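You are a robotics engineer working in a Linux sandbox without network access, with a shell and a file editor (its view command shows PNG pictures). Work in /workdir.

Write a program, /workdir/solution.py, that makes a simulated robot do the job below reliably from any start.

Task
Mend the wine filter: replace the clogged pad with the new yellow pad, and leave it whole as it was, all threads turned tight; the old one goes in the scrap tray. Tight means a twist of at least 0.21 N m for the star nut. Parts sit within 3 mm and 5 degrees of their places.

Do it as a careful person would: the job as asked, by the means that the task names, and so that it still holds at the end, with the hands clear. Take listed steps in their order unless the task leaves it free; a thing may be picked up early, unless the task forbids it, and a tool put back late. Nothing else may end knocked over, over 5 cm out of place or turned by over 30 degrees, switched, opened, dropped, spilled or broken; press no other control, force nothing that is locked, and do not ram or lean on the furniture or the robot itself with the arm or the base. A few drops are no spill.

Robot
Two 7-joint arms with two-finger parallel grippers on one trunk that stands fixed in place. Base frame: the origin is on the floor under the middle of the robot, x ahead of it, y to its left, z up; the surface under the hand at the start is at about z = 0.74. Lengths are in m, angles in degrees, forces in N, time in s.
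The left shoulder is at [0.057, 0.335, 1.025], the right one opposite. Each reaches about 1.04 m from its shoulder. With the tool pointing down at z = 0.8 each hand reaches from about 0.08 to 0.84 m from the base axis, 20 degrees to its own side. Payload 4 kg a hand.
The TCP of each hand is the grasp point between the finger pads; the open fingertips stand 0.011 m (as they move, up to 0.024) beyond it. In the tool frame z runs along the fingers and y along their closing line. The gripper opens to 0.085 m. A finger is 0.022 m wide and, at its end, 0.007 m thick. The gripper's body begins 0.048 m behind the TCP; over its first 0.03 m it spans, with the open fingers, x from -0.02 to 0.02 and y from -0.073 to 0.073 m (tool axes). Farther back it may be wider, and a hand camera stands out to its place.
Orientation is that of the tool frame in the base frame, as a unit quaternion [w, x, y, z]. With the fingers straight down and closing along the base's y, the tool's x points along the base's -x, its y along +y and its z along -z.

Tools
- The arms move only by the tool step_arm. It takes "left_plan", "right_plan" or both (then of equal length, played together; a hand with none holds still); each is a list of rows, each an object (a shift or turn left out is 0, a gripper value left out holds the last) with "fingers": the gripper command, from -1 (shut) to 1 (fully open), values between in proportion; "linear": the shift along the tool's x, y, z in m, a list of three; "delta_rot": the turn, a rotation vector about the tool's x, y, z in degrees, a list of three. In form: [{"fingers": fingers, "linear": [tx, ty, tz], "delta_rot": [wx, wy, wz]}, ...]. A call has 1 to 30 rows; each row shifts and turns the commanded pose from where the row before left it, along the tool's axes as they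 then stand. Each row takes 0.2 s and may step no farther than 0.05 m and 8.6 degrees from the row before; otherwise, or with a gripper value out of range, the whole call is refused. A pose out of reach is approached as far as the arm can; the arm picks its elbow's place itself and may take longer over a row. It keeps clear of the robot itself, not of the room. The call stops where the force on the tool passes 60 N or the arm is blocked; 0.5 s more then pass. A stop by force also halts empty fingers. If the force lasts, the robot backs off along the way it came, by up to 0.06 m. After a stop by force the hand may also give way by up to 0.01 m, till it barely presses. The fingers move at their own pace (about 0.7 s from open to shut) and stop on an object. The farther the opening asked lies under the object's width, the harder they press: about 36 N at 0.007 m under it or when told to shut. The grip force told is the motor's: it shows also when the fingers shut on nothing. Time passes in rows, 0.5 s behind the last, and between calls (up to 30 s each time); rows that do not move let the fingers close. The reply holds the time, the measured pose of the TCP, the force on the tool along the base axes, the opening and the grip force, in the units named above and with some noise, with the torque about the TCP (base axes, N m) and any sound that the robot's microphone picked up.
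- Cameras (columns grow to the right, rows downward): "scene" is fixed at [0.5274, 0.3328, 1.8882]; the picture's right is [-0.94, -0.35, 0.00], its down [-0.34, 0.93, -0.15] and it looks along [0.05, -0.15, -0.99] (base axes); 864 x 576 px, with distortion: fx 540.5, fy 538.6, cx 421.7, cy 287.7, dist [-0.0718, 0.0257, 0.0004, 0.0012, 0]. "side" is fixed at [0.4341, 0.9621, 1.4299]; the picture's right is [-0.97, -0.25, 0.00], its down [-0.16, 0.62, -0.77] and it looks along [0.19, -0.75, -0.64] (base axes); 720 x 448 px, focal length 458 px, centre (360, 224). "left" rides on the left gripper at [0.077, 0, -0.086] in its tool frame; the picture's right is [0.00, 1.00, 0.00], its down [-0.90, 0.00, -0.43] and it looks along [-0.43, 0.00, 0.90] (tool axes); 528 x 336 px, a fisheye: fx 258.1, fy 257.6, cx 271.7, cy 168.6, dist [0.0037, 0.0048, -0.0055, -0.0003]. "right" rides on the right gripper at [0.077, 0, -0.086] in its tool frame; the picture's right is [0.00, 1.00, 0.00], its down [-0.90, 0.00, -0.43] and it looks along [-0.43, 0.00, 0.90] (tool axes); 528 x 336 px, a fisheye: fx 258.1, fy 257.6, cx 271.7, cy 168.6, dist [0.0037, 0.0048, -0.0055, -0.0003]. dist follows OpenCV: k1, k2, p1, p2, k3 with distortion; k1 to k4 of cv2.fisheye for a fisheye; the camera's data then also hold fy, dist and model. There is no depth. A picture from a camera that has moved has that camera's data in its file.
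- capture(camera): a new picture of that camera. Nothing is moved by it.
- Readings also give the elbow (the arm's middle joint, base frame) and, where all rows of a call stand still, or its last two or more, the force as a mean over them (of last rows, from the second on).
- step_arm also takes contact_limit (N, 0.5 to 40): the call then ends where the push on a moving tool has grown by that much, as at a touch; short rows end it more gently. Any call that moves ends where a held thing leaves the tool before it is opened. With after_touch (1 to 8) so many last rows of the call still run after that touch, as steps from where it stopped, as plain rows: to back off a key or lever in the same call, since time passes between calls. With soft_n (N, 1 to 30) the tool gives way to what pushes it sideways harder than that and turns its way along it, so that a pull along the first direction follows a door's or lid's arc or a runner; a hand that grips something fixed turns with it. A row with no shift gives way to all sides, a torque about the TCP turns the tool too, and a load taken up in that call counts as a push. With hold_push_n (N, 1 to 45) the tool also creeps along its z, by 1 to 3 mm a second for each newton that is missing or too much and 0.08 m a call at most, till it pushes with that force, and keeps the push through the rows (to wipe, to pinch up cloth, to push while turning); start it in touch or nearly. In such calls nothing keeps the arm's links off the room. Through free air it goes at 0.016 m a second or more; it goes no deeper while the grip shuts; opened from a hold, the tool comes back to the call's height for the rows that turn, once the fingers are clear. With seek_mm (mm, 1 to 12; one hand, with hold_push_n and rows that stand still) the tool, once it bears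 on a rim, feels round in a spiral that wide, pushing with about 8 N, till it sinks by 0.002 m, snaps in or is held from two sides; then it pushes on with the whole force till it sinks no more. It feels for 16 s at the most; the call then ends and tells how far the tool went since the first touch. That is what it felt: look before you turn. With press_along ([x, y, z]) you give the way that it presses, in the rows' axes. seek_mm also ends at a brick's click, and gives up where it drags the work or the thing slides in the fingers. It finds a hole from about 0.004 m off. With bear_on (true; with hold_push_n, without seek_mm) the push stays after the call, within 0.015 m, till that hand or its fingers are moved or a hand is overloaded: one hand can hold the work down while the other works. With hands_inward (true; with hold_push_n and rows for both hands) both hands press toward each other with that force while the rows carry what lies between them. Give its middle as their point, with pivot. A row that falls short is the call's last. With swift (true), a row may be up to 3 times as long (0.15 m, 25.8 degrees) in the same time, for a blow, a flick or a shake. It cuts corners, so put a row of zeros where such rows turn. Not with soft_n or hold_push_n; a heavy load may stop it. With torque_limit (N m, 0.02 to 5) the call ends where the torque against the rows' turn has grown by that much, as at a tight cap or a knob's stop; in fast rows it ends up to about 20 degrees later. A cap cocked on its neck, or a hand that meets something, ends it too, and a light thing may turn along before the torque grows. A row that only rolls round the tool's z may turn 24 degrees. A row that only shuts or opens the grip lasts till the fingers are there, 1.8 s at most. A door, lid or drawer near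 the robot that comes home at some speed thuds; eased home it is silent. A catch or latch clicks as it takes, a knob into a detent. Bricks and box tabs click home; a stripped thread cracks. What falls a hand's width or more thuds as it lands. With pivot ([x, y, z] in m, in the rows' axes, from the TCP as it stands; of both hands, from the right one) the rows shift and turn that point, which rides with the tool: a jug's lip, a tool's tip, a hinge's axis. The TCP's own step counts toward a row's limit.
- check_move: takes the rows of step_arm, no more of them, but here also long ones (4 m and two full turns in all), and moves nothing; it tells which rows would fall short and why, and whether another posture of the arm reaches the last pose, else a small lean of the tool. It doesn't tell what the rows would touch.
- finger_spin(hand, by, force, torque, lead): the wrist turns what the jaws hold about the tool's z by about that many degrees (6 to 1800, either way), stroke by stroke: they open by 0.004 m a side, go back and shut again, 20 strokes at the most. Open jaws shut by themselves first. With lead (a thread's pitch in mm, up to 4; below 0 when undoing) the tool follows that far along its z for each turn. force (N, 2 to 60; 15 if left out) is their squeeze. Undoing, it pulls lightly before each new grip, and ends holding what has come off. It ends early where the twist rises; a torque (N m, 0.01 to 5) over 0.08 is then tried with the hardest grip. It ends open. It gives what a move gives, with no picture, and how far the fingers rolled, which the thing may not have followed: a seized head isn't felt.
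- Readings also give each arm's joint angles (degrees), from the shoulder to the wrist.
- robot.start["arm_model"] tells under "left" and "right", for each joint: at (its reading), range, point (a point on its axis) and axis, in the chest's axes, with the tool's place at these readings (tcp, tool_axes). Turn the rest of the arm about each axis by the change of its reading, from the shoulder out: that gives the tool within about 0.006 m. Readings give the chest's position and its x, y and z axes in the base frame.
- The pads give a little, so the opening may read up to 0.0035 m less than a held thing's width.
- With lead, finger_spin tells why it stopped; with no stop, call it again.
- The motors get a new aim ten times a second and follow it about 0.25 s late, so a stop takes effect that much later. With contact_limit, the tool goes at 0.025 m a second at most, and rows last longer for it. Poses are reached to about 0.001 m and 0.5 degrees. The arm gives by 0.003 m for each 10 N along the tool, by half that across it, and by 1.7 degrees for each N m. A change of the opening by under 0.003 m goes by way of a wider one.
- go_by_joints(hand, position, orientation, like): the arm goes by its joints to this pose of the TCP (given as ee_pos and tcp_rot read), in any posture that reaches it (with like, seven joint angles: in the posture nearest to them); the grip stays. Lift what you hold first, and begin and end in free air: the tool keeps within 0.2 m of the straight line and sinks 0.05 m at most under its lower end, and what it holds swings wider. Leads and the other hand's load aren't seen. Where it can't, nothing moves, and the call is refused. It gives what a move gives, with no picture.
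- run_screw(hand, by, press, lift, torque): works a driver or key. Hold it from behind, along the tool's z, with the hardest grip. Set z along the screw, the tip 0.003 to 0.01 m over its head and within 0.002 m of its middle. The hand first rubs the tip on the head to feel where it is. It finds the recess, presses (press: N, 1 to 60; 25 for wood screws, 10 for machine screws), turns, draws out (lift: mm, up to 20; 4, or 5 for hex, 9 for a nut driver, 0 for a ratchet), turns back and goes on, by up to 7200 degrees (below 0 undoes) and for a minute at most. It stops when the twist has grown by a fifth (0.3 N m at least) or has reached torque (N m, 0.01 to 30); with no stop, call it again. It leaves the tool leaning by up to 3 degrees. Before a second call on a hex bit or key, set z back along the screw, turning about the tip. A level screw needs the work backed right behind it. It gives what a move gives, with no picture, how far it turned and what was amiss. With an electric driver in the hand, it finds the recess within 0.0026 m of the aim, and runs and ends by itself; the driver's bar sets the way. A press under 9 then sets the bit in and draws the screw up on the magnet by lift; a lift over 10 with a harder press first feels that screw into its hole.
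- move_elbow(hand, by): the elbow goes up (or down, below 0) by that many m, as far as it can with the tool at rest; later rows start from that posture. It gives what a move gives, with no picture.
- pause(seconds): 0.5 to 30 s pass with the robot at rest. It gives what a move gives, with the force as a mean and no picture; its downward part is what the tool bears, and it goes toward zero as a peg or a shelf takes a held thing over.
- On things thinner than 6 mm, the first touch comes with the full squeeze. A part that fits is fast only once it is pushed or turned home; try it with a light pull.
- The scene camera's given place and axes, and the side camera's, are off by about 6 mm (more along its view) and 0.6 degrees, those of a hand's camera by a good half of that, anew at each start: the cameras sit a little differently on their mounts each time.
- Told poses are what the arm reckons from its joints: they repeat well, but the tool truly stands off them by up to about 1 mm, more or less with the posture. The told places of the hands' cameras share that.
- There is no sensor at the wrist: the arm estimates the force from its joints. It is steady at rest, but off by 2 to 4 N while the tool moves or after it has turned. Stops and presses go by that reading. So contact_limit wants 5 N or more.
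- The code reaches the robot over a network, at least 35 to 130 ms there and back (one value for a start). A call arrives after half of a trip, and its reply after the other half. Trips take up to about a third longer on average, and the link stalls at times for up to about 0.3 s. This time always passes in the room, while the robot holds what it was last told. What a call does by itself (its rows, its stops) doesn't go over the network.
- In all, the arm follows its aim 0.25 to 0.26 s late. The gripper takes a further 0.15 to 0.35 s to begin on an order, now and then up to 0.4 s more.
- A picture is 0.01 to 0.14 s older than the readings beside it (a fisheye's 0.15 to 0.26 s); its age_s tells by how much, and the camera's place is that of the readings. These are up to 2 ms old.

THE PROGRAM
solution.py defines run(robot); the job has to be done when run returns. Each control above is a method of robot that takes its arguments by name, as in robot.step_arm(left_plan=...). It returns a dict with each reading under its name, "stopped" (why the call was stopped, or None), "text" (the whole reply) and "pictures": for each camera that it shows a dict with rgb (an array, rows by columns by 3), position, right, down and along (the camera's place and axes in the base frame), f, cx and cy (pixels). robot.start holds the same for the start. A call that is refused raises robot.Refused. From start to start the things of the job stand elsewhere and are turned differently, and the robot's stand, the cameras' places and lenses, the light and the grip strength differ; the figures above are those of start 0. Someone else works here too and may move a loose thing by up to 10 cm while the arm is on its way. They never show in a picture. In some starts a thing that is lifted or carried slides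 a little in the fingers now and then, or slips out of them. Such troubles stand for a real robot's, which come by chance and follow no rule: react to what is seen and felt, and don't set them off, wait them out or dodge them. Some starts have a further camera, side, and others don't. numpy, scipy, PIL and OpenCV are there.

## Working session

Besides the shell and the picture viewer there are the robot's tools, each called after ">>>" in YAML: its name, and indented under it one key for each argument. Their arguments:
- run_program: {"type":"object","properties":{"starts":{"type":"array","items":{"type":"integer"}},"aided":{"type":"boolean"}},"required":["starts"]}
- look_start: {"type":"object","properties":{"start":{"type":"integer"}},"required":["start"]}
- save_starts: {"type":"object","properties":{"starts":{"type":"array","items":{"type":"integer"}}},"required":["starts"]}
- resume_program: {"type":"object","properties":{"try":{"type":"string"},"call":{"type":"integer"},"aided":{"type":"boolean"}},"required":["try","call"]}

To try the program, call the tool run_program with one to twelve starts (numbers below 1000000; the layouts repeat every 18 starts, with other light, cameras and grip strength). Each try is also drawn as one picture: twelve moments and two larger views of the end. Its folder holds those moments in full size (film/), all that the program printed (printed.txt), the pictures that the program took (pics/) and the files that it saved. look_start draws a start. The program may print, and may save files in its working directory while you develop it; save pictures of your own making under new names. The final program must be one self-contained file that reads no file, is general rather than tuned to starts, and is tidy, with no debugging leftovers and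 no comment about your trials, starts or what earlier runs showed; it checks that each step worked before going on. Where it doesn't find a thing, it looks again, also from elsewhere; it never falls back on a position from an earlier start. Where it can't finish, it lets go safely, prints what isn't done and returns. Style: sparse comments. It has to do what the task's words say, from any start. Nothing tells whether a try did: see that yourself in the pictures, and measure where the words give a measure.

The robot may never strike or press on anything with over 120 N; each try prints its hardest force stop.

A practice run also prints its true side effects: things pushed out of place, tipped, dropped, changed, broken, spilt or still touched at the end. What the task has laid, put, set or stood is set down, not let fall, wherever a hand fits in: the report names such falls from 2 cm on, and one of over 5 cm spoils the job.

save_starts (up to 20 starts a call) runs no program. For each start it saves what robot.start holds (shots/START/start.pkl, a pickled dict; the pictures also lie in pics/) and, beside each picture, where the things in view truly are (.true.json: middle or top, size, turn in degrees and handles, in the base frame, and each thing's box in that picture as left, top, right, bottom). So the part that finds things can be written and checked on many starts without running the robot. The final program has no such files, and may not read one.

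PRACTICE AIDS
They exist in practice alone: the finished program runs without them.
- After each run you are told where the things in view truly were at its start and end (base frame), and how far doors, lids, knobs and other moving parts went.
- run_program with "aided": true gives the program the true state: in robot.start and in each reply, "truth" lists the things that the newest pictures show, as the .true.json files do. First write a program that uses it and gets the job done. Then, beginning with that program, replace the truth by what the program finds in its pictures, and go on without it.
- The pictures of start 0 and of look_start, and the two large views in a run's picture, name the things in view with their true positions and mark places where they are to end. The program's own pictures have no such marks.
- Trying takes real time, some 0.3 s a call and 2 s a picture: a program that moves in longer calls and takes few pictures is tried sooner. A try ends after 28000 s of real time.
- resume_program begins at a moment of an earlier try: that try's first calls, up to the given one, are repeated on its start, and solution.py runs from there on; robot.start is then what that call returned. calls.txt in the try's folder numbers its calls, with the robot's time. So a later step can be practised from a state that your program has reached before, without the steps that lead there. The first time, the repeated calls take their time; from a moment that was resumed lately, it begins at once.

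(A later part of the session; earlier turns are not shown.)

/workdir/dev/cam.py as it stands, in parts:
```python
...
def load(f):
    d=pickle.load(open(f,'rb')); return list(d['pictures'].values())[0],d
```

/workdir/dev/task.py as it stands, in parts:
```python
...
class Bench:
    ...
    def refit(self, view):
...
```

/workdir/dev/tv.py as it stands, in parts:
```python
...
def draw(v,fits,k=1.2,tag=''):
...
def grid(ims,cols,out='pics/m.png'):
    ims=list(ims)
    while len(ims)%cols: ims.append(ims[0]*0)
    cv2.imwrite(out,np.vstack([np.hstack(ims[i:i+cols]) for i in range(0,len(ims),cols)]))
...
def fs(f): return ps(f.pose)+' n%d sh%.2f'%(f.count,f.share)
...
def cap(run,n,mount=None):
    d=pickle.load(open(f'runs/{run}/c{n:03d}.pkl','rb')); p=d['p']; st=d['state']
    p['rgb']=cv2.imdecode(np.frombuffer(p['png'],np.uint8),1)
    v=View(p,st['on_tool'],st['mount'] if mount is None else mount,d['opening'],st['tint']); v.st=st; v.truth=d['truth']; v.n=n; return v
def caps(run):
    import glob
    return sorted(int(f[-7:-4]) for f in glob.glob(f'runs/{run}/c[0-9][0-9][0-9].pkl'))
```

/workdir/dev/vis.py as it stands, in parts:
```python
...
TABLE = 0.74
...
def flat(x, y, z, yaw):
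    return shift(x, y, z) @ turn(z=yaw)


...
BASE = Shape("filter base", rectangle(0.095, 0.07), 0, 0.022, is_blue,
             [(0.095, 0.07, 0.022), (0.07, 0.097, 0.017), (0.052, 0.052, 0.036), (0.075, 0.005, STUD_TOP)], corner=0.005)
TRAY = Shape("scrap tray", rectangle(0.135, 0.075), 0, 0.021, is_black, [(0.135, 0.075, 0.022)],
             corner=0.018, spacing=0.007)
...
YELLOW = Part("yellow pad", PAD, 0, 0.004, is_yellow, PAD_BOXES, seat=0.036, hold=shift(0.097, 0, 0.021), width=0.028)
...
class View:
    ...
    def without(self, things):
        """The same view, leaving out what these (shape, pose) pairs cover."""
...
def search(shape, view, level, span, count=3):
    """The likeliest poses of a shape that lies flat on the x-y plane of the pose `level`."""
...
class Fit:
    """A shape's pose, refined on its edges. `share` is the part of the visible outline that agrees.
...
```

```bash
cd /workdir; sed -n '/STAGE 5/,/STAGE 6/p' runs/020_start4/log.txt | cut -c1-200; grep -n "spot scrap\|spot pad board" runs/020_start4/log.txt | cut -c1-200; python3 - <<'E'
import pickle,numpy as np
for s in (4,11,17):
    i,c,st=pickle.load(open(f'/workdir/runs/020_start{s}/stage01.pkl','rb'))
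    print(s,{k:np.round(v[:3,3],3).tolist() for k,v in st['where'].items()})
E
```

```text
STAGE 5 take off the red plate at call 164
  #165 move<travel<pick t351/656 (686.5 203.1 890.1|58.82 t0.1) j7 123 F[-2.9  0.2 -0.6] T-0.02 w42.1/0  
  #166 rest<look<pick<put_aside t352/657 (686.1 202.7 890.3|58.82 t0.1) j7 123 F[-2.3 -0.2 -1.7] T-0.01 w42.1/0  
  #167 capture
    spot red plate (658.3 157.5 780.0|58.77 t0.0) n98 sh0.99 exp (658.3 157.2 780.0|58.74 t0.0) [([0.657, 0.158, 0.786], -121.0, 0)]
  #168 move<travel<take t353/662 (698.7 224.2 835.5|58.82 t0.1) j7 125 F[-2.  -1.6  0. ] T-0.04 w55.9/0  
  #169 move<settle<take t354/663 (698.5 224.2 835.4|58.82 t0.2) j7 125 F[-0.7 -2.3 -0.4] T-0.04 w55.9/0  
  #170 move<lower<take t356/665 (698.9 224.0 805.2|58.82 t0.1) j7 125 F[-1.6  0.3 -0.5] T0.02 w55.9/0  
  #171 grip<take<pick t358/670 (698.9 223.9 805.2|58.82 t0.0) j7 125 F[-0.5  0.1 -0.2] T0.02 w42.1/35  
  #172 move<take<pick t360/675 (699.4 223.8 857.8|58.82 t0.1) j7 124 F[ 0.   2.6 -2.6] T-0.06 w42.1/36  
  #173 rest<look<take<pick t361/677 (699.0 223.7 856.8|58.82 t0.1) j7 124 F[-1.3  0.5 -1.3] T-0.06 w42.1/35  
  #174 capture
    refit red plate [-0.11  0.38 -1.37 -0.12 -0.27 -0.23] n58 sh1.00  (658.4 156.9 831.7|58.53 t0.5) [([0.657, 0.157, 0.837], -122.0, 0)]
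  #175 move<travel<set_down t363/686 (631.7 -42.2 796.1|89.84 t0.4) j7 70 F[-2.2  0.4 -2.6] T-0.01 w42.1/36  
  #176 rest<look<set_down<put_aside t364/688 (631.9 -42.0 796.4|89.84 t0.4) j7 70 F[-2.   1.8 -1.7] T0.01 w42.1/35  
  #177 capture
    refit red plate [-0.49  0.31 -1.39  0.13 -0.58 -0.08] n58 sh1.00  (632.2 -121.2 771.5|89.83 t0.4) [([0.631, -0.12, 0.777], -90.0, 0)]
  #178 move<set_down<put_aside t365/691 (633.9 -42.3 785.1|89.83 t1.4) j7 72 F[-1.9  2.   7.7] T-0.07 w42.1/36  
  #179 move<lower<set_down t366/693 (632.7 -41.7 784.3|89.83 t1.3) j7 72 F[-0.5 -1.9 -2.5] T0.01 w42.1/36 stopped in row 3 (left hand): the force on the tool changed by as much as was asked; the comma
  #180 move<lower<set_down t368/696 (632.7 -41.7 784.4|89.84 t1.0) j7 71 F[-0.8  0.9 -0.3] T-0.04 w42.1/36 stopped in row 3 (left hand): the force on the tool changed by as much as was asked; the comm
  #181 grip<release<set_down t369/699 (631.8 -41.0 784.4|89.84 t0.8) j7 71 F[-0.4  2.9  0.4] T-0.04 w55.6/0  
  #182 slide<release<set_down t370/701 (632.4 -40.5 829.5|89.84 t0.7) j7 70 F[ 1.6  3.3 -0.9] T-0.02 w55.6/0  
STAGE 6 put the clogged pad in the scrap tray at call 182
26:    spot pad board (651.5 469.9 740.0|99.80 t0.0) n110 sh0.99 exp False [([0.649, 0.469, 0.751], -80.0, 0)]
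28:    spot scrap tray False exp False [([0.584, -0.141, 0.751], -97.0, 0)]
165:    spot pad board (651.1 469.4 740.0|99.81 t0.0) n86 sh0.99 exp (651.5 469.9 740.0|99.80 t0.0) [([0.649, 0.469, 0.751], -80.0, 0)]
217:    spot scrap tray False exp False [([0.585, -0.142, 0.751], -97.0, 0)]
221:    spot scrap tray False exp False [([0.585, -0.142, 0.751], -97.0, 0)]
225:    spot scrap tray (587.0 -155.9 740.0|83.21 t0.0) n37 sh1.00 exp False [([0.585, -0.142, 0.751], -97.0, 0)]
229:    spot scrap tray False exp (587.0 -155.9 740.0|83.21 t0.0) [([0.585, -0.142, 0.751], -97.0, 0)]
233:    spot scrap tray (586.8 -142.1 740.0|83.08 t0.0) n76 sh0.78 exp False [([0.585, -0.142, 0.751], -97.0, 0)]
237:    spot scrap tray (586.3 -152.3 740.0|83.10 t0.0) n51 sh0.61 exp (586.8 -142.1 740.0|83.08 t0.0) [([0.585, -0.142, 0.751], -97.0, 0)]
256:    spot scrap tray (587.7 -142.1 740.0|83.13 t0.0) n44 sh0.67 exp (586.3 -152.3 740.0|83.10 t0.0) [([0.585, -0.142, 0.751], -97.0, 0)]
276:    spot scrap tray (589.1 -146.1 740.0|82.79 t0.0) n58 sh0.68 exp (587.7 -142.1 740.0|83.13 t0.0) [([0.587, -0.144, 0.751], -97.0, 0)]
294:    spot scrap tray (589.4 -144.4 740.0|82.86 t0.0) n49 sh0.74 exp (589.1 -146.1 740.0|82.79 t0.0) [([0.587, -0.144, 0.751], -97.0, 0)]
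314:    spot scrap tray (588.5 -154.0 740.0|82.87 t0.0) n54 sh0.65 exp (589.4 -144.4 740.0|82.86 t0.0) [([0.587, -0.144, 0.751], -97.0, 0)]
331:    spot scrap tray (589.4 -144.3 740.0|82.67 t0.0) n51 sh0.75 exp (588.5 -154.0 740.0|82.87 t0.0) [([0.587, -0.144, 0.751], -97.0, 0)]
351:    spot scrap tray (588.4 -154.2 740.0|82.65 t0.0) n57 sh0.68 exp (589.4 -144.3 740.0|82.67 t0.0) [([0.587, -0.144, 0.751], -97.0, 0)]
4 {'filter base': [0.658, 0.157, 0.74], 'pad board': [0.652, 0.47, 0.74], 'yellow pad': [0.578, 0.457, 0.762]}
11 {'filter base': [0.675, 0.164, 0.74], 'pad board': [0.594, 0.47, 0.74], 'yellow pad': [0.52, 0.471, 0.762], 'scrap tray': [0.534, -0.128, 0.74]}
17 {'filter base': [0.527, 0.138, 0.74], 'pad board': [0.61, 0.448, 0.74], 'yellow pad': [0.537, 0.457, 0.762], 'scrap tray': [0.559, -0.202, 0.74]}
```

```bash
cd /workdir && sed -n '/STAGE 7/,$p' runs/020_start5/log.txt | cut -c1-190 | head -48
```

```text
STAGE 7 fit the yellow pad at call 202
  #203 move<travel<locate t391/736 (603.9 531.4 867.1|93.49 t0.1) j7 112 F[-2.1  0.3 -0.9] T0.16 w41.4/0  
  #204 rest<look<locate<pick t392/738 (603.1 530.6 867.8|93.65 t0.1) j7 112 F[-2.2  0.3 -1.5] T0.12 w41.4/0  
  #205 capture
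    spot yellow pad (609.1 459.4 762.0|93.38 t0.0) n90 sh0.97 exp (608.4 458.9 762.0|93.43 t0.0) [([0.609, 0.46, 0.764], -87.0, 0)]
  #206 move<travel<take t393/742 (603.3 556.1 812.2|93.49 t0.1) j7 114 F[-2.6  1.1 -0.2] T0.19 w41.4/0  
  #207 move<settle<take t394/743 (603.0 556.2 812.6|93.49 t0.1) j7 114 F[-2.6  0.9 -0.5] T0.12 w41.4/0  
  #208 move<lower<take t396/746 (603.0 556.3 782.8|93.49 t0.2) j7 114 F[ 0.9  0.2 -1. ] T-0.02 w41.4/0  
  #209 grip<take<pick t398/748 (602.7 556.3 782.9|93.49 t0.2) j7 114 F[ 1.2  0.  -1.4] T-0.07 w28.1/36  
  #210 move<take<pick t399/750 (602.8 556.5 807.8|93.49 t0.2) j7 114 F[ 2.  -2.1 -0.7] T-0.09 w28.1/36  
  #211 rest<look<take<pick t400/752 (602.7 556.4 807.3|93.49 t0.2) j7 114 F[ 2.4 -1.7 -0.5] T-0.07 w28.1/36  
  #212 capture
    refit yellow pad [ 0.19 -0.1   2.63 -0.17 -0.21  0.3 ] n56 sh0.98  (609.6 459.2 788.8|93.86 t0.1) [([0.609, 0.46, 0.789], -86.0, 0)]
  #213 move<travel<locate t403/759 (605.3 274.8 852.6|68.40 t0.4) j7 108 F[ 2.3 -1.  -1.3] T-0.01 w28.1/36  
  #214 rest<look<locate<bring t404/761 (605.7 274.2 852.9|68.40 t0.5) j7 108 F[ 2.1 -1.1 -1.9] T0.08 w28.1/36  
  #215 capture
    refit yellow pad [ 0.01 -0.32  2.55  0.3  -0.42  0.46] n50 sh0.85  (570.7 183.0 835.0|68.94 t0.6) [([0.57, 0.184, 0.835], -112.0, 0)]
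    spot filter base (658.8 172.1 740.0|68.74 t0.0) n65 sh0.96 exp (656.5 171.6 740.0|68.79 t0.0) [([0.644, 0.177, 0.78], -112.0, 0)]
  #216 move<travel<fit_on_studs t406/766 (695.3 262.4 850.6|68.40 t0.6) j7 107 F[ 1.  -0.7  0.7] T0.02 w28.1/36  
  #217 move<settle<fit_on_studs t406/768 (695.2 262.5 841.5|68.40 t0.6) j7 107 F[ 2.1 -1.9 -0.5] T-0.08 w28.1/36  
  #218 move<settle<fit_on_studs t407/769 (694.1 262.0 841.7|68.40 t0.5) j7 107 F[ 1.2 -1.2 -0.7] T-0.05 w28.1/36  
  #219 move<fit_on_studs t408/772 (693.4 262.8 839.9|68.40 t0.5) j7 107 F[-0.8 -0.5  1. ] T-0.10 w28.1/36 stopped in row 4 (left hand): the force on the tool changed by as much as was asked;
  #220 rest<look<fit_on_studs t409/773 (693.4 262.8 840.0|68.40 t0.5) j7 107 F[-1.  -0.2  0.8] T-0.08 w28.1/36  
  #221 capture
    refit yellow pad [ 0.22 -0.01  2.33 -0.09 -0.52  0.24] n56 sh0.98  (658.0 172.1 821.5|68.67 t0.5) [([0.658, 0.173, 0.822], -112.0, 1)]
  #222 move<fit_on_studs t411/778 (694.2 262.6 864.9|68.40 t0.5) j7 107 F[ 0.5  0.7 -0.8] T-0.18 w28.1/36  
  #223 move<travel<locate t413/781 (608.1 274.1 853.3|68.40 t0.6) j7 107 F[ 1.3 -0.1  0.1] T0.06 w28.1/36  
  #224 rest<look<locate<bring t414/785 (608.1 274.2 853.1|68.40 t0.6) j7 107 F[ 1.3 -0.2 -0.3] T0.02 w28.1/36  
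  #225 capture
    refit yellow pad [-0.   -0.2   2.38  0.02 -0.64  0.36] n57 sh0.98  (573.0 183.1 835.6|68.82 t0.1) [([0.573, 0.184, 0.836], -112.0, 1)]
    spot filter base (659.0 171.9 740.0|68.77 t0.0) n64 sh0.94 exp (658.8 172.1 740.0|68.74 t0.0) [([0.644, 0.177, 0.78], -112.0, 0)]
  #226 move<travel<fit_on_studs t416/792 (694.0 263.1 850.6|68.40 t0.6) j7 106 F[-0.9  0.8 -0.2] T-0.02 w28.1/36  
  #227 move<settle<fit_on_studs t417/793 (694.4 263.2 842.0|68.40 t0.6) j7 107 F[-0.4  0.3  0.5] T0.10 w28.1/35  
  #228 move<settle<fit_on_studs t418/795 (694.8 262.2 842.2|68.40 t0.6) j7 107 F[0.  0.3 0.5] T0.06 w28.1/36  
  #229 move<fit_on_studs t419/798 (694.8 262.6 840.4|68.40 t0.6) j7 107 F[-0.3  0.5  1. ] T0.01 w28.1/36 stopped in row 4 (left hand): the force on the tool changed by as much as was asked; 
  #230 rest<look<fit_on_studs t420/800 (694.9 262.5 840.4|68.40 t0.6) j7 107 F[-0.1  0.2  0.8] T0.01 w28.1/36  
  #231 capture
    refit yellow pad [ 0.21 -0.    2.38 -0.07 -0.48  0.23] n57 sh1.00  (659.6 171.6 822.8|68.69 t0.2) [([0.66, 0.172, 0.823], -112.0, 1)]
  #232 move<fit_on_studs t421/805 (694.7 262.4 865.5|68.40 t0.6) j7 107 F[ 1.3 -0.4 -1.2] T-0.13 w28.1/36  
  #233 move<travel<locate t423/808 (607.7 273.9 852.9|68.40 t0.6) j7 107 F[ 1.3 -0.2  0.5] T-0.13 w28.1/35  
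  #234 rest<look<locate<bring t424/809 (607.7 273.9 852.7|68.40 t0.6) j7 107 F[ 1.2 -0.5  0.5] T-0.09 w28.1/36  
  #235 capture
    refit yellow pad [-0.02 -0.19  2.46 -0.01 -0.58  0.35] n58 sh0.98  (572.4 183.1 835.1|68.83 t0.1) [([0.572, 0.184, 0.835], -112.0, 1)]
    spot filter base (658.7 172.2 740.0|68.74 t0.0) n65 sh0.96 exp (659.0 171.9 740.0|68.77 t0.0) [([0.644, 0.177, 0.78], -112.0, 0)]
  #236 move<travel<fit_on_studs t425/814 (693.8 262.3 850.6|68.40 t0.6) j7 106 F[0.4 1.1 0. ] T0.09 w28.1/36  
  #237 move<settle<fit_on_studs t426/816 (693.2 262.8 841.7|68.40 t0.6) j7 107 F[-0.4  0.  -0.5] T-0.06 w28.1/35  
  #238 move<fit_on_studs t428/819 (693.3 262.8 839.6|68.40 t0.6) j7 107 F[-0.3 -0.1  1.1] T0.03 w28.1/36 stopped in row 4 (left hand): the force on the tool changed by as much as was asked; 
  #239 rest<look<fit_on_studs t429/821 (693.4 262.8 839.7|68.40 t0.6) j7 107 F[-0.4  0.   0.8] T0.03 w28.1/36  
```

```bash
cd /workdir && cat > dev/t15.py <<'E'
from tv import *
ims=[]
v=cap('020_start5',215); b=v.st['where']['filter base']; ih=v.st['in_hand']
w=v.without([(YELLOW,v.tool@ih)]); f=Fit(BASE,w,b); print(fs(f)); ims.append(draw(w,[(BASE,f)],k=1.7,tag='5 base'))
ns=caps('020_start4'); 
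import re
for n in [int(x) for x in re.findall(r'#(\d+) capture\n(?:.*refit.*\n)?    spot scrap tray',open('runs/020_start4/log.txt').read())][:4]:
    if n<20: continue
    v=cap('020_start4',n); f=Fit(TRAY,v,flat(0.5855,-0.142,TABLE,83)); print(n,fs(f)); ims.append(draw(v,[(TRAY,f)],k=1.7,tag=str(n)))
grid(ims[:4],2)
E
python3 dev/t15.py
```

```text
(658.8 172.1 740.0 | yaw 68.74 rx -0.00 ry 0.00) n65 sh0.96
185 (585.5 -142.0 740.0 | yaw 83.00 rx 0.00 ry -0.00) n0 sh0.00
188 (587.3 -143.1 740.0 | yaw 82.99 rx -0.00 ry -0.00) n57 sh0.59
191 (587.0 -155.9 740.0 | yaw 83.21 rx -0.00 ry -0.00) n37 sh1.00
194 (586.5 -151.5 740.0 | yaw 83.10 rx 0.00 ry 0.00) n52 sh0.59
```

View /workdir/pics/m.png

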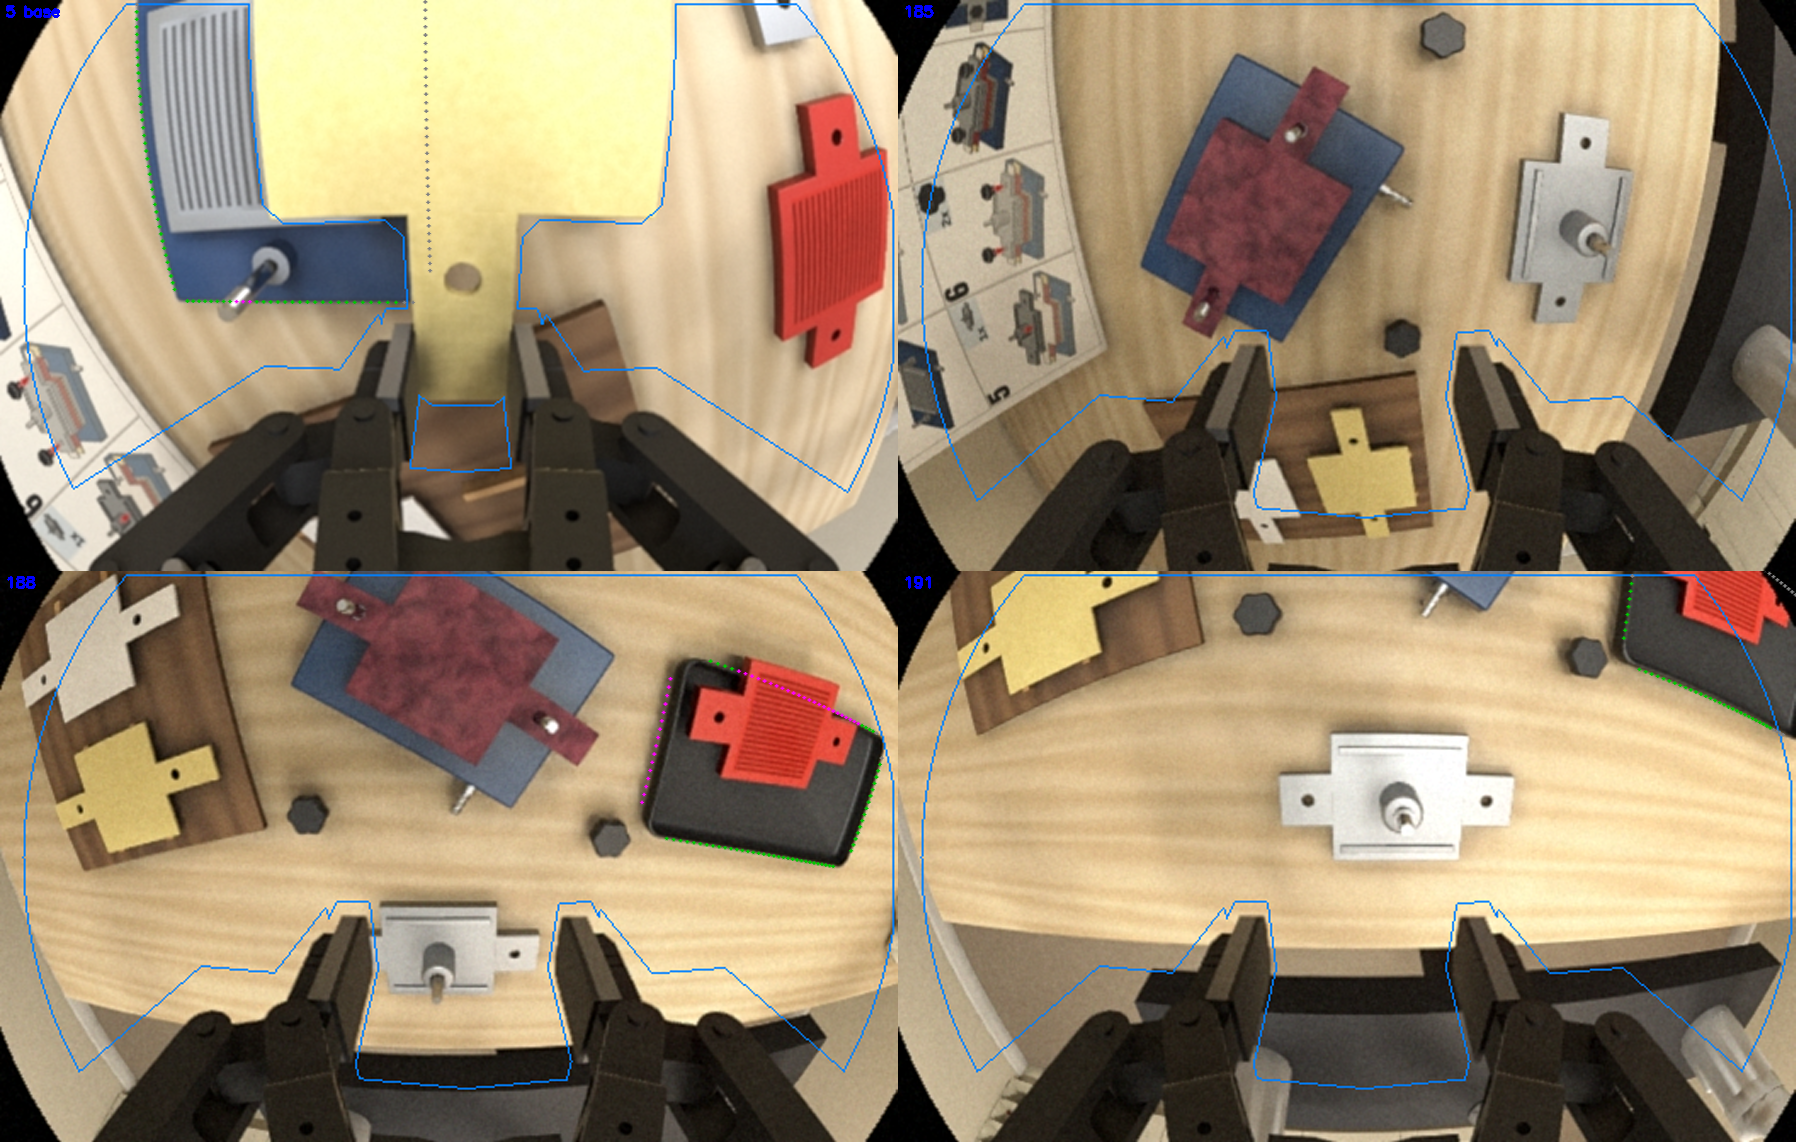

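```bash
cd /workdir && cat > dev/t16.py <<'E'
import json,glob,re,numpy as np
for s in range(20):
    f=glob.glob(f'shots/{s}/pics/*scene*.true.json')
    if not f: continue
    d=json.load(open(f[0])); T=d if isinstance(d,list) else d.get('things',d)
    print(s,[(t['name'][:11],t.get('size')) for t in T if t['name'] in('scrap tray','pad board','filter base','scrap')])
for r in sorted(glob.glob('runs/020_start*')+glob.glob('runs/013_start*')):
    t=open(r+'/log.txt').read()
    m=re.search(r'^mount (.*)',t,re.M)
    out=[]
    for st in (7,8,9,10):
        i=t.find(f'STAGE {st} ')
        if i<0: continue
        k=re.search(r'spot filter base \(([-\d.]+) ([-\d.]+) \S+\|([-\d.]+) t\S+ n(\d+) \S+ exp \(([-\d.]+) ([-\d.]+) \S+\|([-\d.]+)',t[i:])
        if k: v=[float(x) for x in k.groups()]; out.append('%.1f,%.1f,%.1f n%d'%(v[0]-v[4],v[1]-v[5],v[2]-v[6],v[3]))
    print(r[5:],m and m.group(1)[:45],' | '.join(out), 'tries',[t[t.find(f'STAGE {st} '):t.find(f'STAGE {st+1} ')].count('move<fit_on_studs t') for st in (7,8,9,10)])
E
python3 dev/t16.py
```

```text
0 [('filter base', [0.19, 0.167, 0.08]), ('scrap', [0.264, 0.144]), ('scrap tray', [0.27, 0.15, 0.022])]
1 [('filter base', [0.19, 0.167, 0.08]), ('scrap', [0.264, 0.144]), ('scrap tray', [0.27, 0.15, 0.022]), ('pad board', [0.26, 0.29, 0.022])]
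2 [('filter base', [0.19, 0.167, 0.08]), ('scrap', [0.264, 0.144]), ('scrap tray', [0.27, 0.15, 0.022])]
3 [('filter base', [0.19, 0.167, 0.08]), ('scrap', [0.264, 0.144]), ('scrap tray', [0.27, 0.15, 0.022]), ('pad board', [0.26, 0.29, 0.022])]
4 [('filter base', [0.19, 0.167, 0.08]), ('scrap', [0.264, 0.144]), ('pad board', [0.26, 0.29, 0.022]), ('scrap tray', [0.27, 0.15, 0.022])]
5 [('filter base', [0.19, 0.167, 0.08]), ('scrap', [0.264, 0.144]), ('scrap tray', [0.27, 0.15, 0.022]), ('pad board', [0.26, 0.29, 0.022])]
6 [('filter base', [0.19, 0.167, 0.08]), ('scrap', [0.264, 0.144]), ('pad board', [0.26, 0.29, 0.022]), ('scrap tray', [0.27, 0.15, 0.022])]
7 [('filter base', [0.19, 0.167, 0.08]), ('scrap', [0.264, 0.144]), ('scrap tray', [0.27, 0.15, 0.022])]
8 [('filter base', [0.19, 0.167, 0.08]), ('scrap', [0.264, 0.144]), ('scrap tray', [0.27, 0.15, 0.022]), ('pad board', [0.26, 0.29, 0.022])]
9 [('filter base', [0.19, 0.167, 0.08]), ('scrap', [0.264, 0.144]), ('scrap tray', [0.27, 0.15, 0.022])]
10 [('filter base', [0.19, 0.167, 0.08]), ('scrap', [0.264, 0.144]), ('pad board', [0.26, 0.29, 0.022]), ('scrap tray', [0.27, 0.15, 0.022])]
11 [('filter base', [0.19, 0.167, 0.08]), ('scrap', [0.264, 0.144]), ('scrap tray', [0.27, 0.15, 0.022]), ('pad board', [0.26, 0.29, 0.022])]
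12 [('filter base', [0.19, 0.167, 0.08]), ('scrap', [0.264, 0.144]), ('scrap tray', [0.27, 0.15, 0.022])]
13 [('filter base', [0.19, 0.167, 0.08]), ('scrap', [0.264, 0.144]), ('scrap tray', [0.27, 0.15, 0.022]), ('pad board', [0.26, 0.29, 0.022])]
14 [('filter base', [0.19, 0.167, 0.08]), ('scrap', [0.264, 0.144]), ('scrap tray', [0.27, 0.15, 0.022]), ('pad board', [0.26, 0.29, 0.022])]
15 [('filter base', [0.19, 0.167, 0.08]), ('scrap', [0.264, 0.144]), ('scrap tray', [0.27, 0.15, 0.022]), ('pad board', [0.26, 0.29, 0.022])]
16 [('filter base', [0.19, 0.167, 0.08]), ('scrap', [0.264, 0.144]), ('scrap tray', [0.27, 0.15, 0.022])]
17 [('filter base', [0.19, 0.167, 0.08]), ('scrap', [0.264, 0.144]), ('pad board', [0.26, 0.29, 0.022]), ('scrap tray', [0.27, 0.15, 0.022])]
013_start0 [-1.58 -0.25 -6.14  0.08  0.31 -0.21] (712.2  1.4,0.8,-0.1 n65 | 0.7,0.8,-0.1 n24 | 1.1,0.6,0.0 n19 | -0.6,-0.8,0.0 n67 tries [2, 1, 1, 1]
013_start1 [ 1.99  1.37 -2.29 -0.25  0.07 -0.03] (654.5  1.3,0.0,-0.1 n63 | 1.1,0.2,-0.1 n22 | 1.2,0.3,-0.2 n20 | -0.1,-0.1,0.2 n67 tries [1, 1, 1, 1]
013_start16 [ 2.48  1.51 -9.14 -0.34  0.24 -0.43] (609.7  1.0,0.3,-0.2 n64 | 0.6,1.1,-0.2 n22 | 0.6,0.4,-0.2 n18 | -0.4,-0.5,0.0 n67 tries [1, 1, 3, 1]
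013_start3 [-3.34 -1.2  -8.78 -0.21 -0.06 -0.21] (692.9  0.5,0.0,-0.1 n66 | 0.7,0.5,-0.1 n25 | 0.9,0.1,0.2 n19 | -0.2,-0.3,0.2 n66 tries [1, 1, 1, 1]
013_start4 [-0.91 -0.84  0.93 -0.06  0.25 -0.54] (658.5   tries [0, 0, 0, 0]
013_start5 [-0.09  3.66 -5.22 -0.07  0.08 -0.18] (656.5  1.5,0.5,-0.1 n65 | 0.7,0.8,-0.1 n22 | 0.4,0.4,0.3 n19 | 0.0,-0.3,0.2 n67 tries [5, 1, 1, 1]
013_start6 [-3.08 -0.32 -4.53 -0.3  -0.2   0.61] (671.0  0.5,0.0,-0.2 n66 | 1.4,0.4,-0.2 n25 | 1.0,-0.4,0.0 n20 | -1.1,0.2,-0.8 n58 tries [2, 1, 1, 3]
013_start7 [ 0.19  1.56 -1.54 -0.19  0.16  0.82] (595.6  -0.8,-1.1,-0.3 n64 | 0.1,-1.4,-0.1 n23 | -0.8,-1.1,-0.1 n19 | 1.0,0.0,0.2 n67 tries [1, 1, 1, 6]
013_start8 [-1.19  0.5  -6.64 -0.06  0.06 -0.18] (669.8  1.0,0.2,-0.0 n66 | 1.3,0.0,-0.1 n25 | 1.1,-0.3,0.1 n19 | 0.2,-0.5,0.1 n67 tries [1, 1, 3, 1]
013_start9 [ 3.61 -0.91 -1.36  0.07  0.22  0.18] (683.9  0.5,0.0,-0.1 n64 | 0.9,-0.1,-0.2 n23 | 0.2,-1.1,-0.0 n19 | 0.2,-0.4,0.2 n67 tries [1, 1, 1, 1]
020_start0 [-1.1  -0.4  -6.69  0.01  0.06  0.27] (712.1  1.0,0.0,-0.1 n66 | 1.4,0.1,-0.1 n25 | 0.6,0.1,-0.1 n20 | 0.0,-0.2,0.1 n66 tries [1, 5, 1, 1]
020_start10 [ 1.02  4.48 -1.72  0.08 -0.19  0.66] (706.2  0.2,-0.4,-0.2 n63 | 1.1,-0.6,-0.3 n21 | 2.1,-0.7,0.3 n21 | -0.7,0.1,0.1 n67 tries [1, 1, 1, 1]
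020_start11 [ 1.09  1.85 -0.3   0.05  0.12 -0.02] (675.1   tries [0, 0, 0, 0]
020_start12 [ 1.   -0.12  0.08 -0.22  0.47  0.  ] (629.3  0.9,1.2,-0.0 n63 | 0.4,1.1,-0.0 n22 | 0.2,0.9,0.1 n19 | -0.8,0.2,-1.0 n61 tries [1, 1, 1, 1]
020_start13 [ 0.97  0.94  3.41 -0.39 -0.02 -0.43] (628.7  1.0,0.3,-0.1 n62 | 1.2,0.3,0.1 n22 | 1.1,0.3,0.0 n20 | -0.2,-0.9,0.2 n67 tries [1, 1, 1, 1]
020_start14 [-0.46  1.27 -7.5  -0.16  0.23  0.12] (640.4  1.3,1.5,-0.1 n66 | 0.1,1.6,0.1 n25 | 1.1,1.5,0.1 n21 | 0.1,-0.6,0.0 n67 tries [1, 1, 1, 1]
020_start15 [-4.12  1.05 -3.28 -0.24  0.2  -0.7 ] (627.0  0.9,-0.1,-0.0 n64 | 1.0,0.1,-0.2 n23 | 1.2,-0.2,0.1 n20 | -0.1,-0.7,0.2 n67 tries [1, 1, 3, 6]
020_start17 [ 2.44 -2.15 -3.11 -0.17  0.2   0.03] (527.3   tries [0, 0, 0, 0]
020_start2 [-0.    2.51 -8.77  0.02 -0.02  0.7 ] (536.5  0.7,0.4,-0.1 n65 | 1.1,0.1,-0.0 n23 | 0.6,0.2,0.0 n19 | -0.8,0.3,-0.9 n62 tries [3, 1, 1, 1]
020_start4 [-0.81 -1.    0.57 -0.12  0.18 -0.34] (658.4   tries [0, 0, 0, 0]
020_start5 [ 0.01  3.49 -6.4  -0.19  0.11 -0.26] (656.5  2.3,0.5,-0.1 n65 tries [14, 0, 0, 0]
020_start7 [-0.59  1.52 -1.49 -0.16  0.49  0.29] (595.8  0.8,0.0,-0.1 n64 | 0.9,-0.1,-0.1 n23 | 0.6,-0.5,-0.1 n19 | -0.1,-0.6,0.2 n67 tries [1, 1, 1, 1]
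```

```bash
cd /workdir && for x in "0 8" "15 9" "15 10" "2 7"; do set -- $x; echo "== $1 stage $2"; sed -n "/STAGE $2 /,/STAGE $(($2+1)) /p" runs/020_start$1/log.txt | grep -A3 "move<fit_on_studs.*stopped\|move<lower<fit\|spot filter base" | grep "refit\|spot filter base\|move<fit_on_studs\|move<lower<fit\|capture\|seated" | cut -c1-175 | head -24; done
```

```text
== 0 stage 8
    spot filter base (713.3 193.8 740.0|84.21 t0.0) n25 sh1.00 exp (711.9 193.7 740.0|84.27 t0.0) [([0.699, 0.195, 0.78], -96.0, 0)]
  #252 move<fit_on_studs t462/845 (722.9 272.0 843.9|84.74 t0.8) j7 98 F[-1.7 -0.5  0.1] T0.05 w42.0/35 stopped in row 5 (left hand): the force on the tool changed by as much 
  #254 capture
    refit red plate [-0.28  1.11  1.35 -0.38 -0.31 -0.41] n58 sh0.98  (713.7 193.5 821.6|84.26 t0.3) [([0.714, 0.194, 0.827], -96.0, 1)]
    spot filter base (713.0 194.0 740.0|84.22 t0.0) n24 sh1.00 exp (713.3 193.8 740.0|84.21 t0.0) [([0.699, 0.195, 0.78], -96.0, 0)]
  #262 move<fit_on_studs t471/864 (721.3 271.9 842.7|84.73 t0.6) j7 98 F[-0.8  0.8 -0.9] T0.00 w42.0/35 stopped in row 4 (left hand): the force on the tool changed by as much 
  #264 capture
    refit red plate [-0.28  1.11  1.44 -0.43 -0.28 -0.4 ] n58 sh0.98  (713.2 194.2 820.6|84.30 t0.2) [([0.714, 0.195, 0.826], -96.0, 1)]
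    spot filter base (713.2 194.0 740.0|84.18 t0.0) n24 sh1.00 exp (713.0 194.0 740.0|84.22 t0.0) [([0.699, 0.195, 0.78], -96.0, 0)]
  #271 move<fit_on_studs t480/882 (721.2 271.8 833.2|84.33 t0.9) j7 98 F[0.  0.3 1.2] T-0.05 w42.0/36  
  #274 move<lower<fit_on_studs t484/889 (721.2 271.8 803.5|84.33 t0.8) j7 98 F[-0.1 -1.9 -0.1] T-0.01 w42.0/35 stopped in row 7 (left hand): the force on the tool changed by a
  #277 move<travel<seated t487/893 (719.1 247.0 888.9|84.33 t0.6) j7 95 F[-0.7 -1.  -2.3] T-0.16 w55.7/0  
== 15 stage 9
    spot filter base (628.2 215.6 740.0|79.17 t0.0) n20 sh1.00 exp (627.0 215.8 740.0|79.03 t0.0) [([0.614, 0.218, 0.78], -101.0, 0)]
  #271 move<fit_on_studs t477/953 (608.2 109.6 839.1|-100.96 t0.8) j7 -81 F[-0.8  0.2  0. ] T0.11 w28.0/40 stopped in row 4 (left hand): the force on the tool changed by as mu
  #273 capture
    refit white pad [-0.85 -0.25  2.08  0.08 -0.57  0.2 ] n50 sh0.85  (627.6 214.5 821.1|-100.71 t0.3) [([0.628, 0.214, 0.823], -101.0, 1)]
    spot filter base (628.2 215.5 740.0|79.12 t0.0) n19 sh1.00 exp (628.2 215.6 740.0|79.17 t0.0) [([0.614, 0.218, 0.78], -101.0, 0)]
  #280 move<fit_on_studs t486/970 (608.0 111.1 828.2|-101.04 t0.5) j7 -81 F[0.  0.4 0.1] T0.00 w28.0/39  
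  #283 move<lower<fit_on_studs t489/977 (608.2 110.8 811.4|-101.03 t0.5) j7 -80 F[-1.4  1.2  1.9] T0.10 w28.0/40 stopped in row 5 (left hand): the force on the tool changed by
  #286 move<travel<seated t492/981 (612.4 135.1 896.8|-101.03 t0.4) j7 -80 F[-1.3 -0.7  0.2] T0.08 w41.6/0  
== 15 stage 10
    spot filter base (626.6 215.2 740.0|79.24 t0.0) n67 sh1.00 exp (626.7 215.9 740.0|79.02 t0.0) [([0.614, 0.218, 0.78], -101.0, 0)]
  #306 move<fit_on_studs t514/1016 (625.6 215.4 854.3|169.33 t0.4) j7 8 F[-0.8  0.6 -4.9] T-0.08 w30.1/40  
  #309 move<lower<fit_on_studs t516/1022 (626.5 215.6 841.9|169.33 t0.1) j7 8 F[-0.5  1.   1.7] T0.00 w30.1/40  
  #312 move<travel<seated t520/1028 (650.5 211.1 924.5|169.45 t0.3) j7 6 F[1.2 0.6 0.6] T0.00 w43.0/0  
    spot filter base (626.0 216.2 740.0|78.15 t0.0) n59 sh0.88 exp (624.3 215.9 740.0|79.20 t0.0) [([0.614, 0.218, 0.78], -101.0, 0)]
  #333 move<fit_on_studs t544/1063 (629.9 215.5 866.7|168.97 t2.4) j7 8 F[-1.6 -0.3 -2.7] T0.05 w30.1/39 stopped in row 5 (left hand): the force on the tool changed by as much
  #335 capture
    refit filter head [-0.26  1.69 -0.43 -2.22  0.49 -1.25] n78 sh0.95  (625.3 215.7 819.9|77.86 t0.9) [([0.626, 0.216, 0.856], -102.0, 1)]
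    spot filter base (626.6 215.4 740.0|79.25 t0.0) n67 sh1.00 exp (626.0 216.2 740.0|78.15 t0.0) [([0.614, 0.218, 0.78], -101.0, 0)]
  #344 move<fit_on_studs t553/1077 (629.1 215.4 866.5|170.60 t2.4) j7 5 F[-0.5 -1.5 -3.5] T0.06 w30.1/39 stopped in row 5 (left hand): the force on the tool changed by as much
  #346 capture
    refit filter head [ 0.1   1.61 -0.16 -2.46 -0.17 -1.21] n77 sh0.94  (625.2 216.3 820.1|79.43 t0.9) [([0.626, 0.216, 0.856], -101.0, 1)]
    spot filter base (626.7 215.3 740.0|79.28 t0.0) n67 sh1.00 exp (626.6 215.4 740.0|79.25 t0.0) [([0.614, 0.218, 0.78], -101.0, 0)]
  #353 move<fit_on_studs t560/1091 (631.0 215.2 855.6|170.59 t2.6) j7 6 F[ 0.1  0.6 -3.3] T0.02 w30.1/40  
  #356 move<lower<fit_on_studs t563/1096 (631.5 215.0 842.7|170.59 t2.6) j7 6 F[ 0.3 -1.5 -2.5] T0.01 w30.1/40 stopped in row 4 (left hand): the force on the tool changed by a
  #359 move<travel<seated t566/1100 (657.6 211.0 927.1|170.59 t2.6) j7 4 F[-0.3 -2.   0.7] T0.07 w43.0/0  
== 2 stage 7
    spot filter base (537.5 174.8 740.0|124.78 t0.0) n65 sh0.94 exp (536.8 174.4 740.0|124.92 t0.0) [([0.526, 0.166, 0.78], -55.0, 0)]
  #218 move<fit_on_studs t411/800 (482.9 254.1 840.9|124.97 t1.0) j7 67 F[-0.3  0.7  1.5] T-0.01 w28.2/35 stopped in row 3 (left hand): the force on the tool changed by as muc
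  #220 capture
    refit yellow pad [ 0.41  0.49  0.92  0.73 -0.51 -0.22] n61 sh1.00  (538.5 174.8 822.3|124.80 t0.5) [([0.539, 0.175, 0.824], -55.0, 1)]
    spot filter base (537.3 174.7 740.0|124.86 t0.0) n64 sh0.94 exp (537.5 174.8 740.0|124.78 t0.0) [([0.526, 0.166, 0.78], -55.0, 0)]
  #227 move<fit_on_studs t420/820 (481.9 254.1 829.4|125.38 t0.5) j7 67 F[-1.  -1.3 -0.7] T-0.10 w28.2/35  
  #230 move<lower<fit_on_studs t424/829 (482.4 253.4 796.6|124.97 t0.7) j7 69 F[-0.9  1.   0.6] T-0.07 w28.2/35 stopped in row 8 (left hand): the force on the tool changed by 
  #233 move<travel<seated t428/835 (496.5 233.1 882.1|124.97 t0.7) j7 60 F[-0.9  1.5  0.7] T-0.01 w40.6/0  
```

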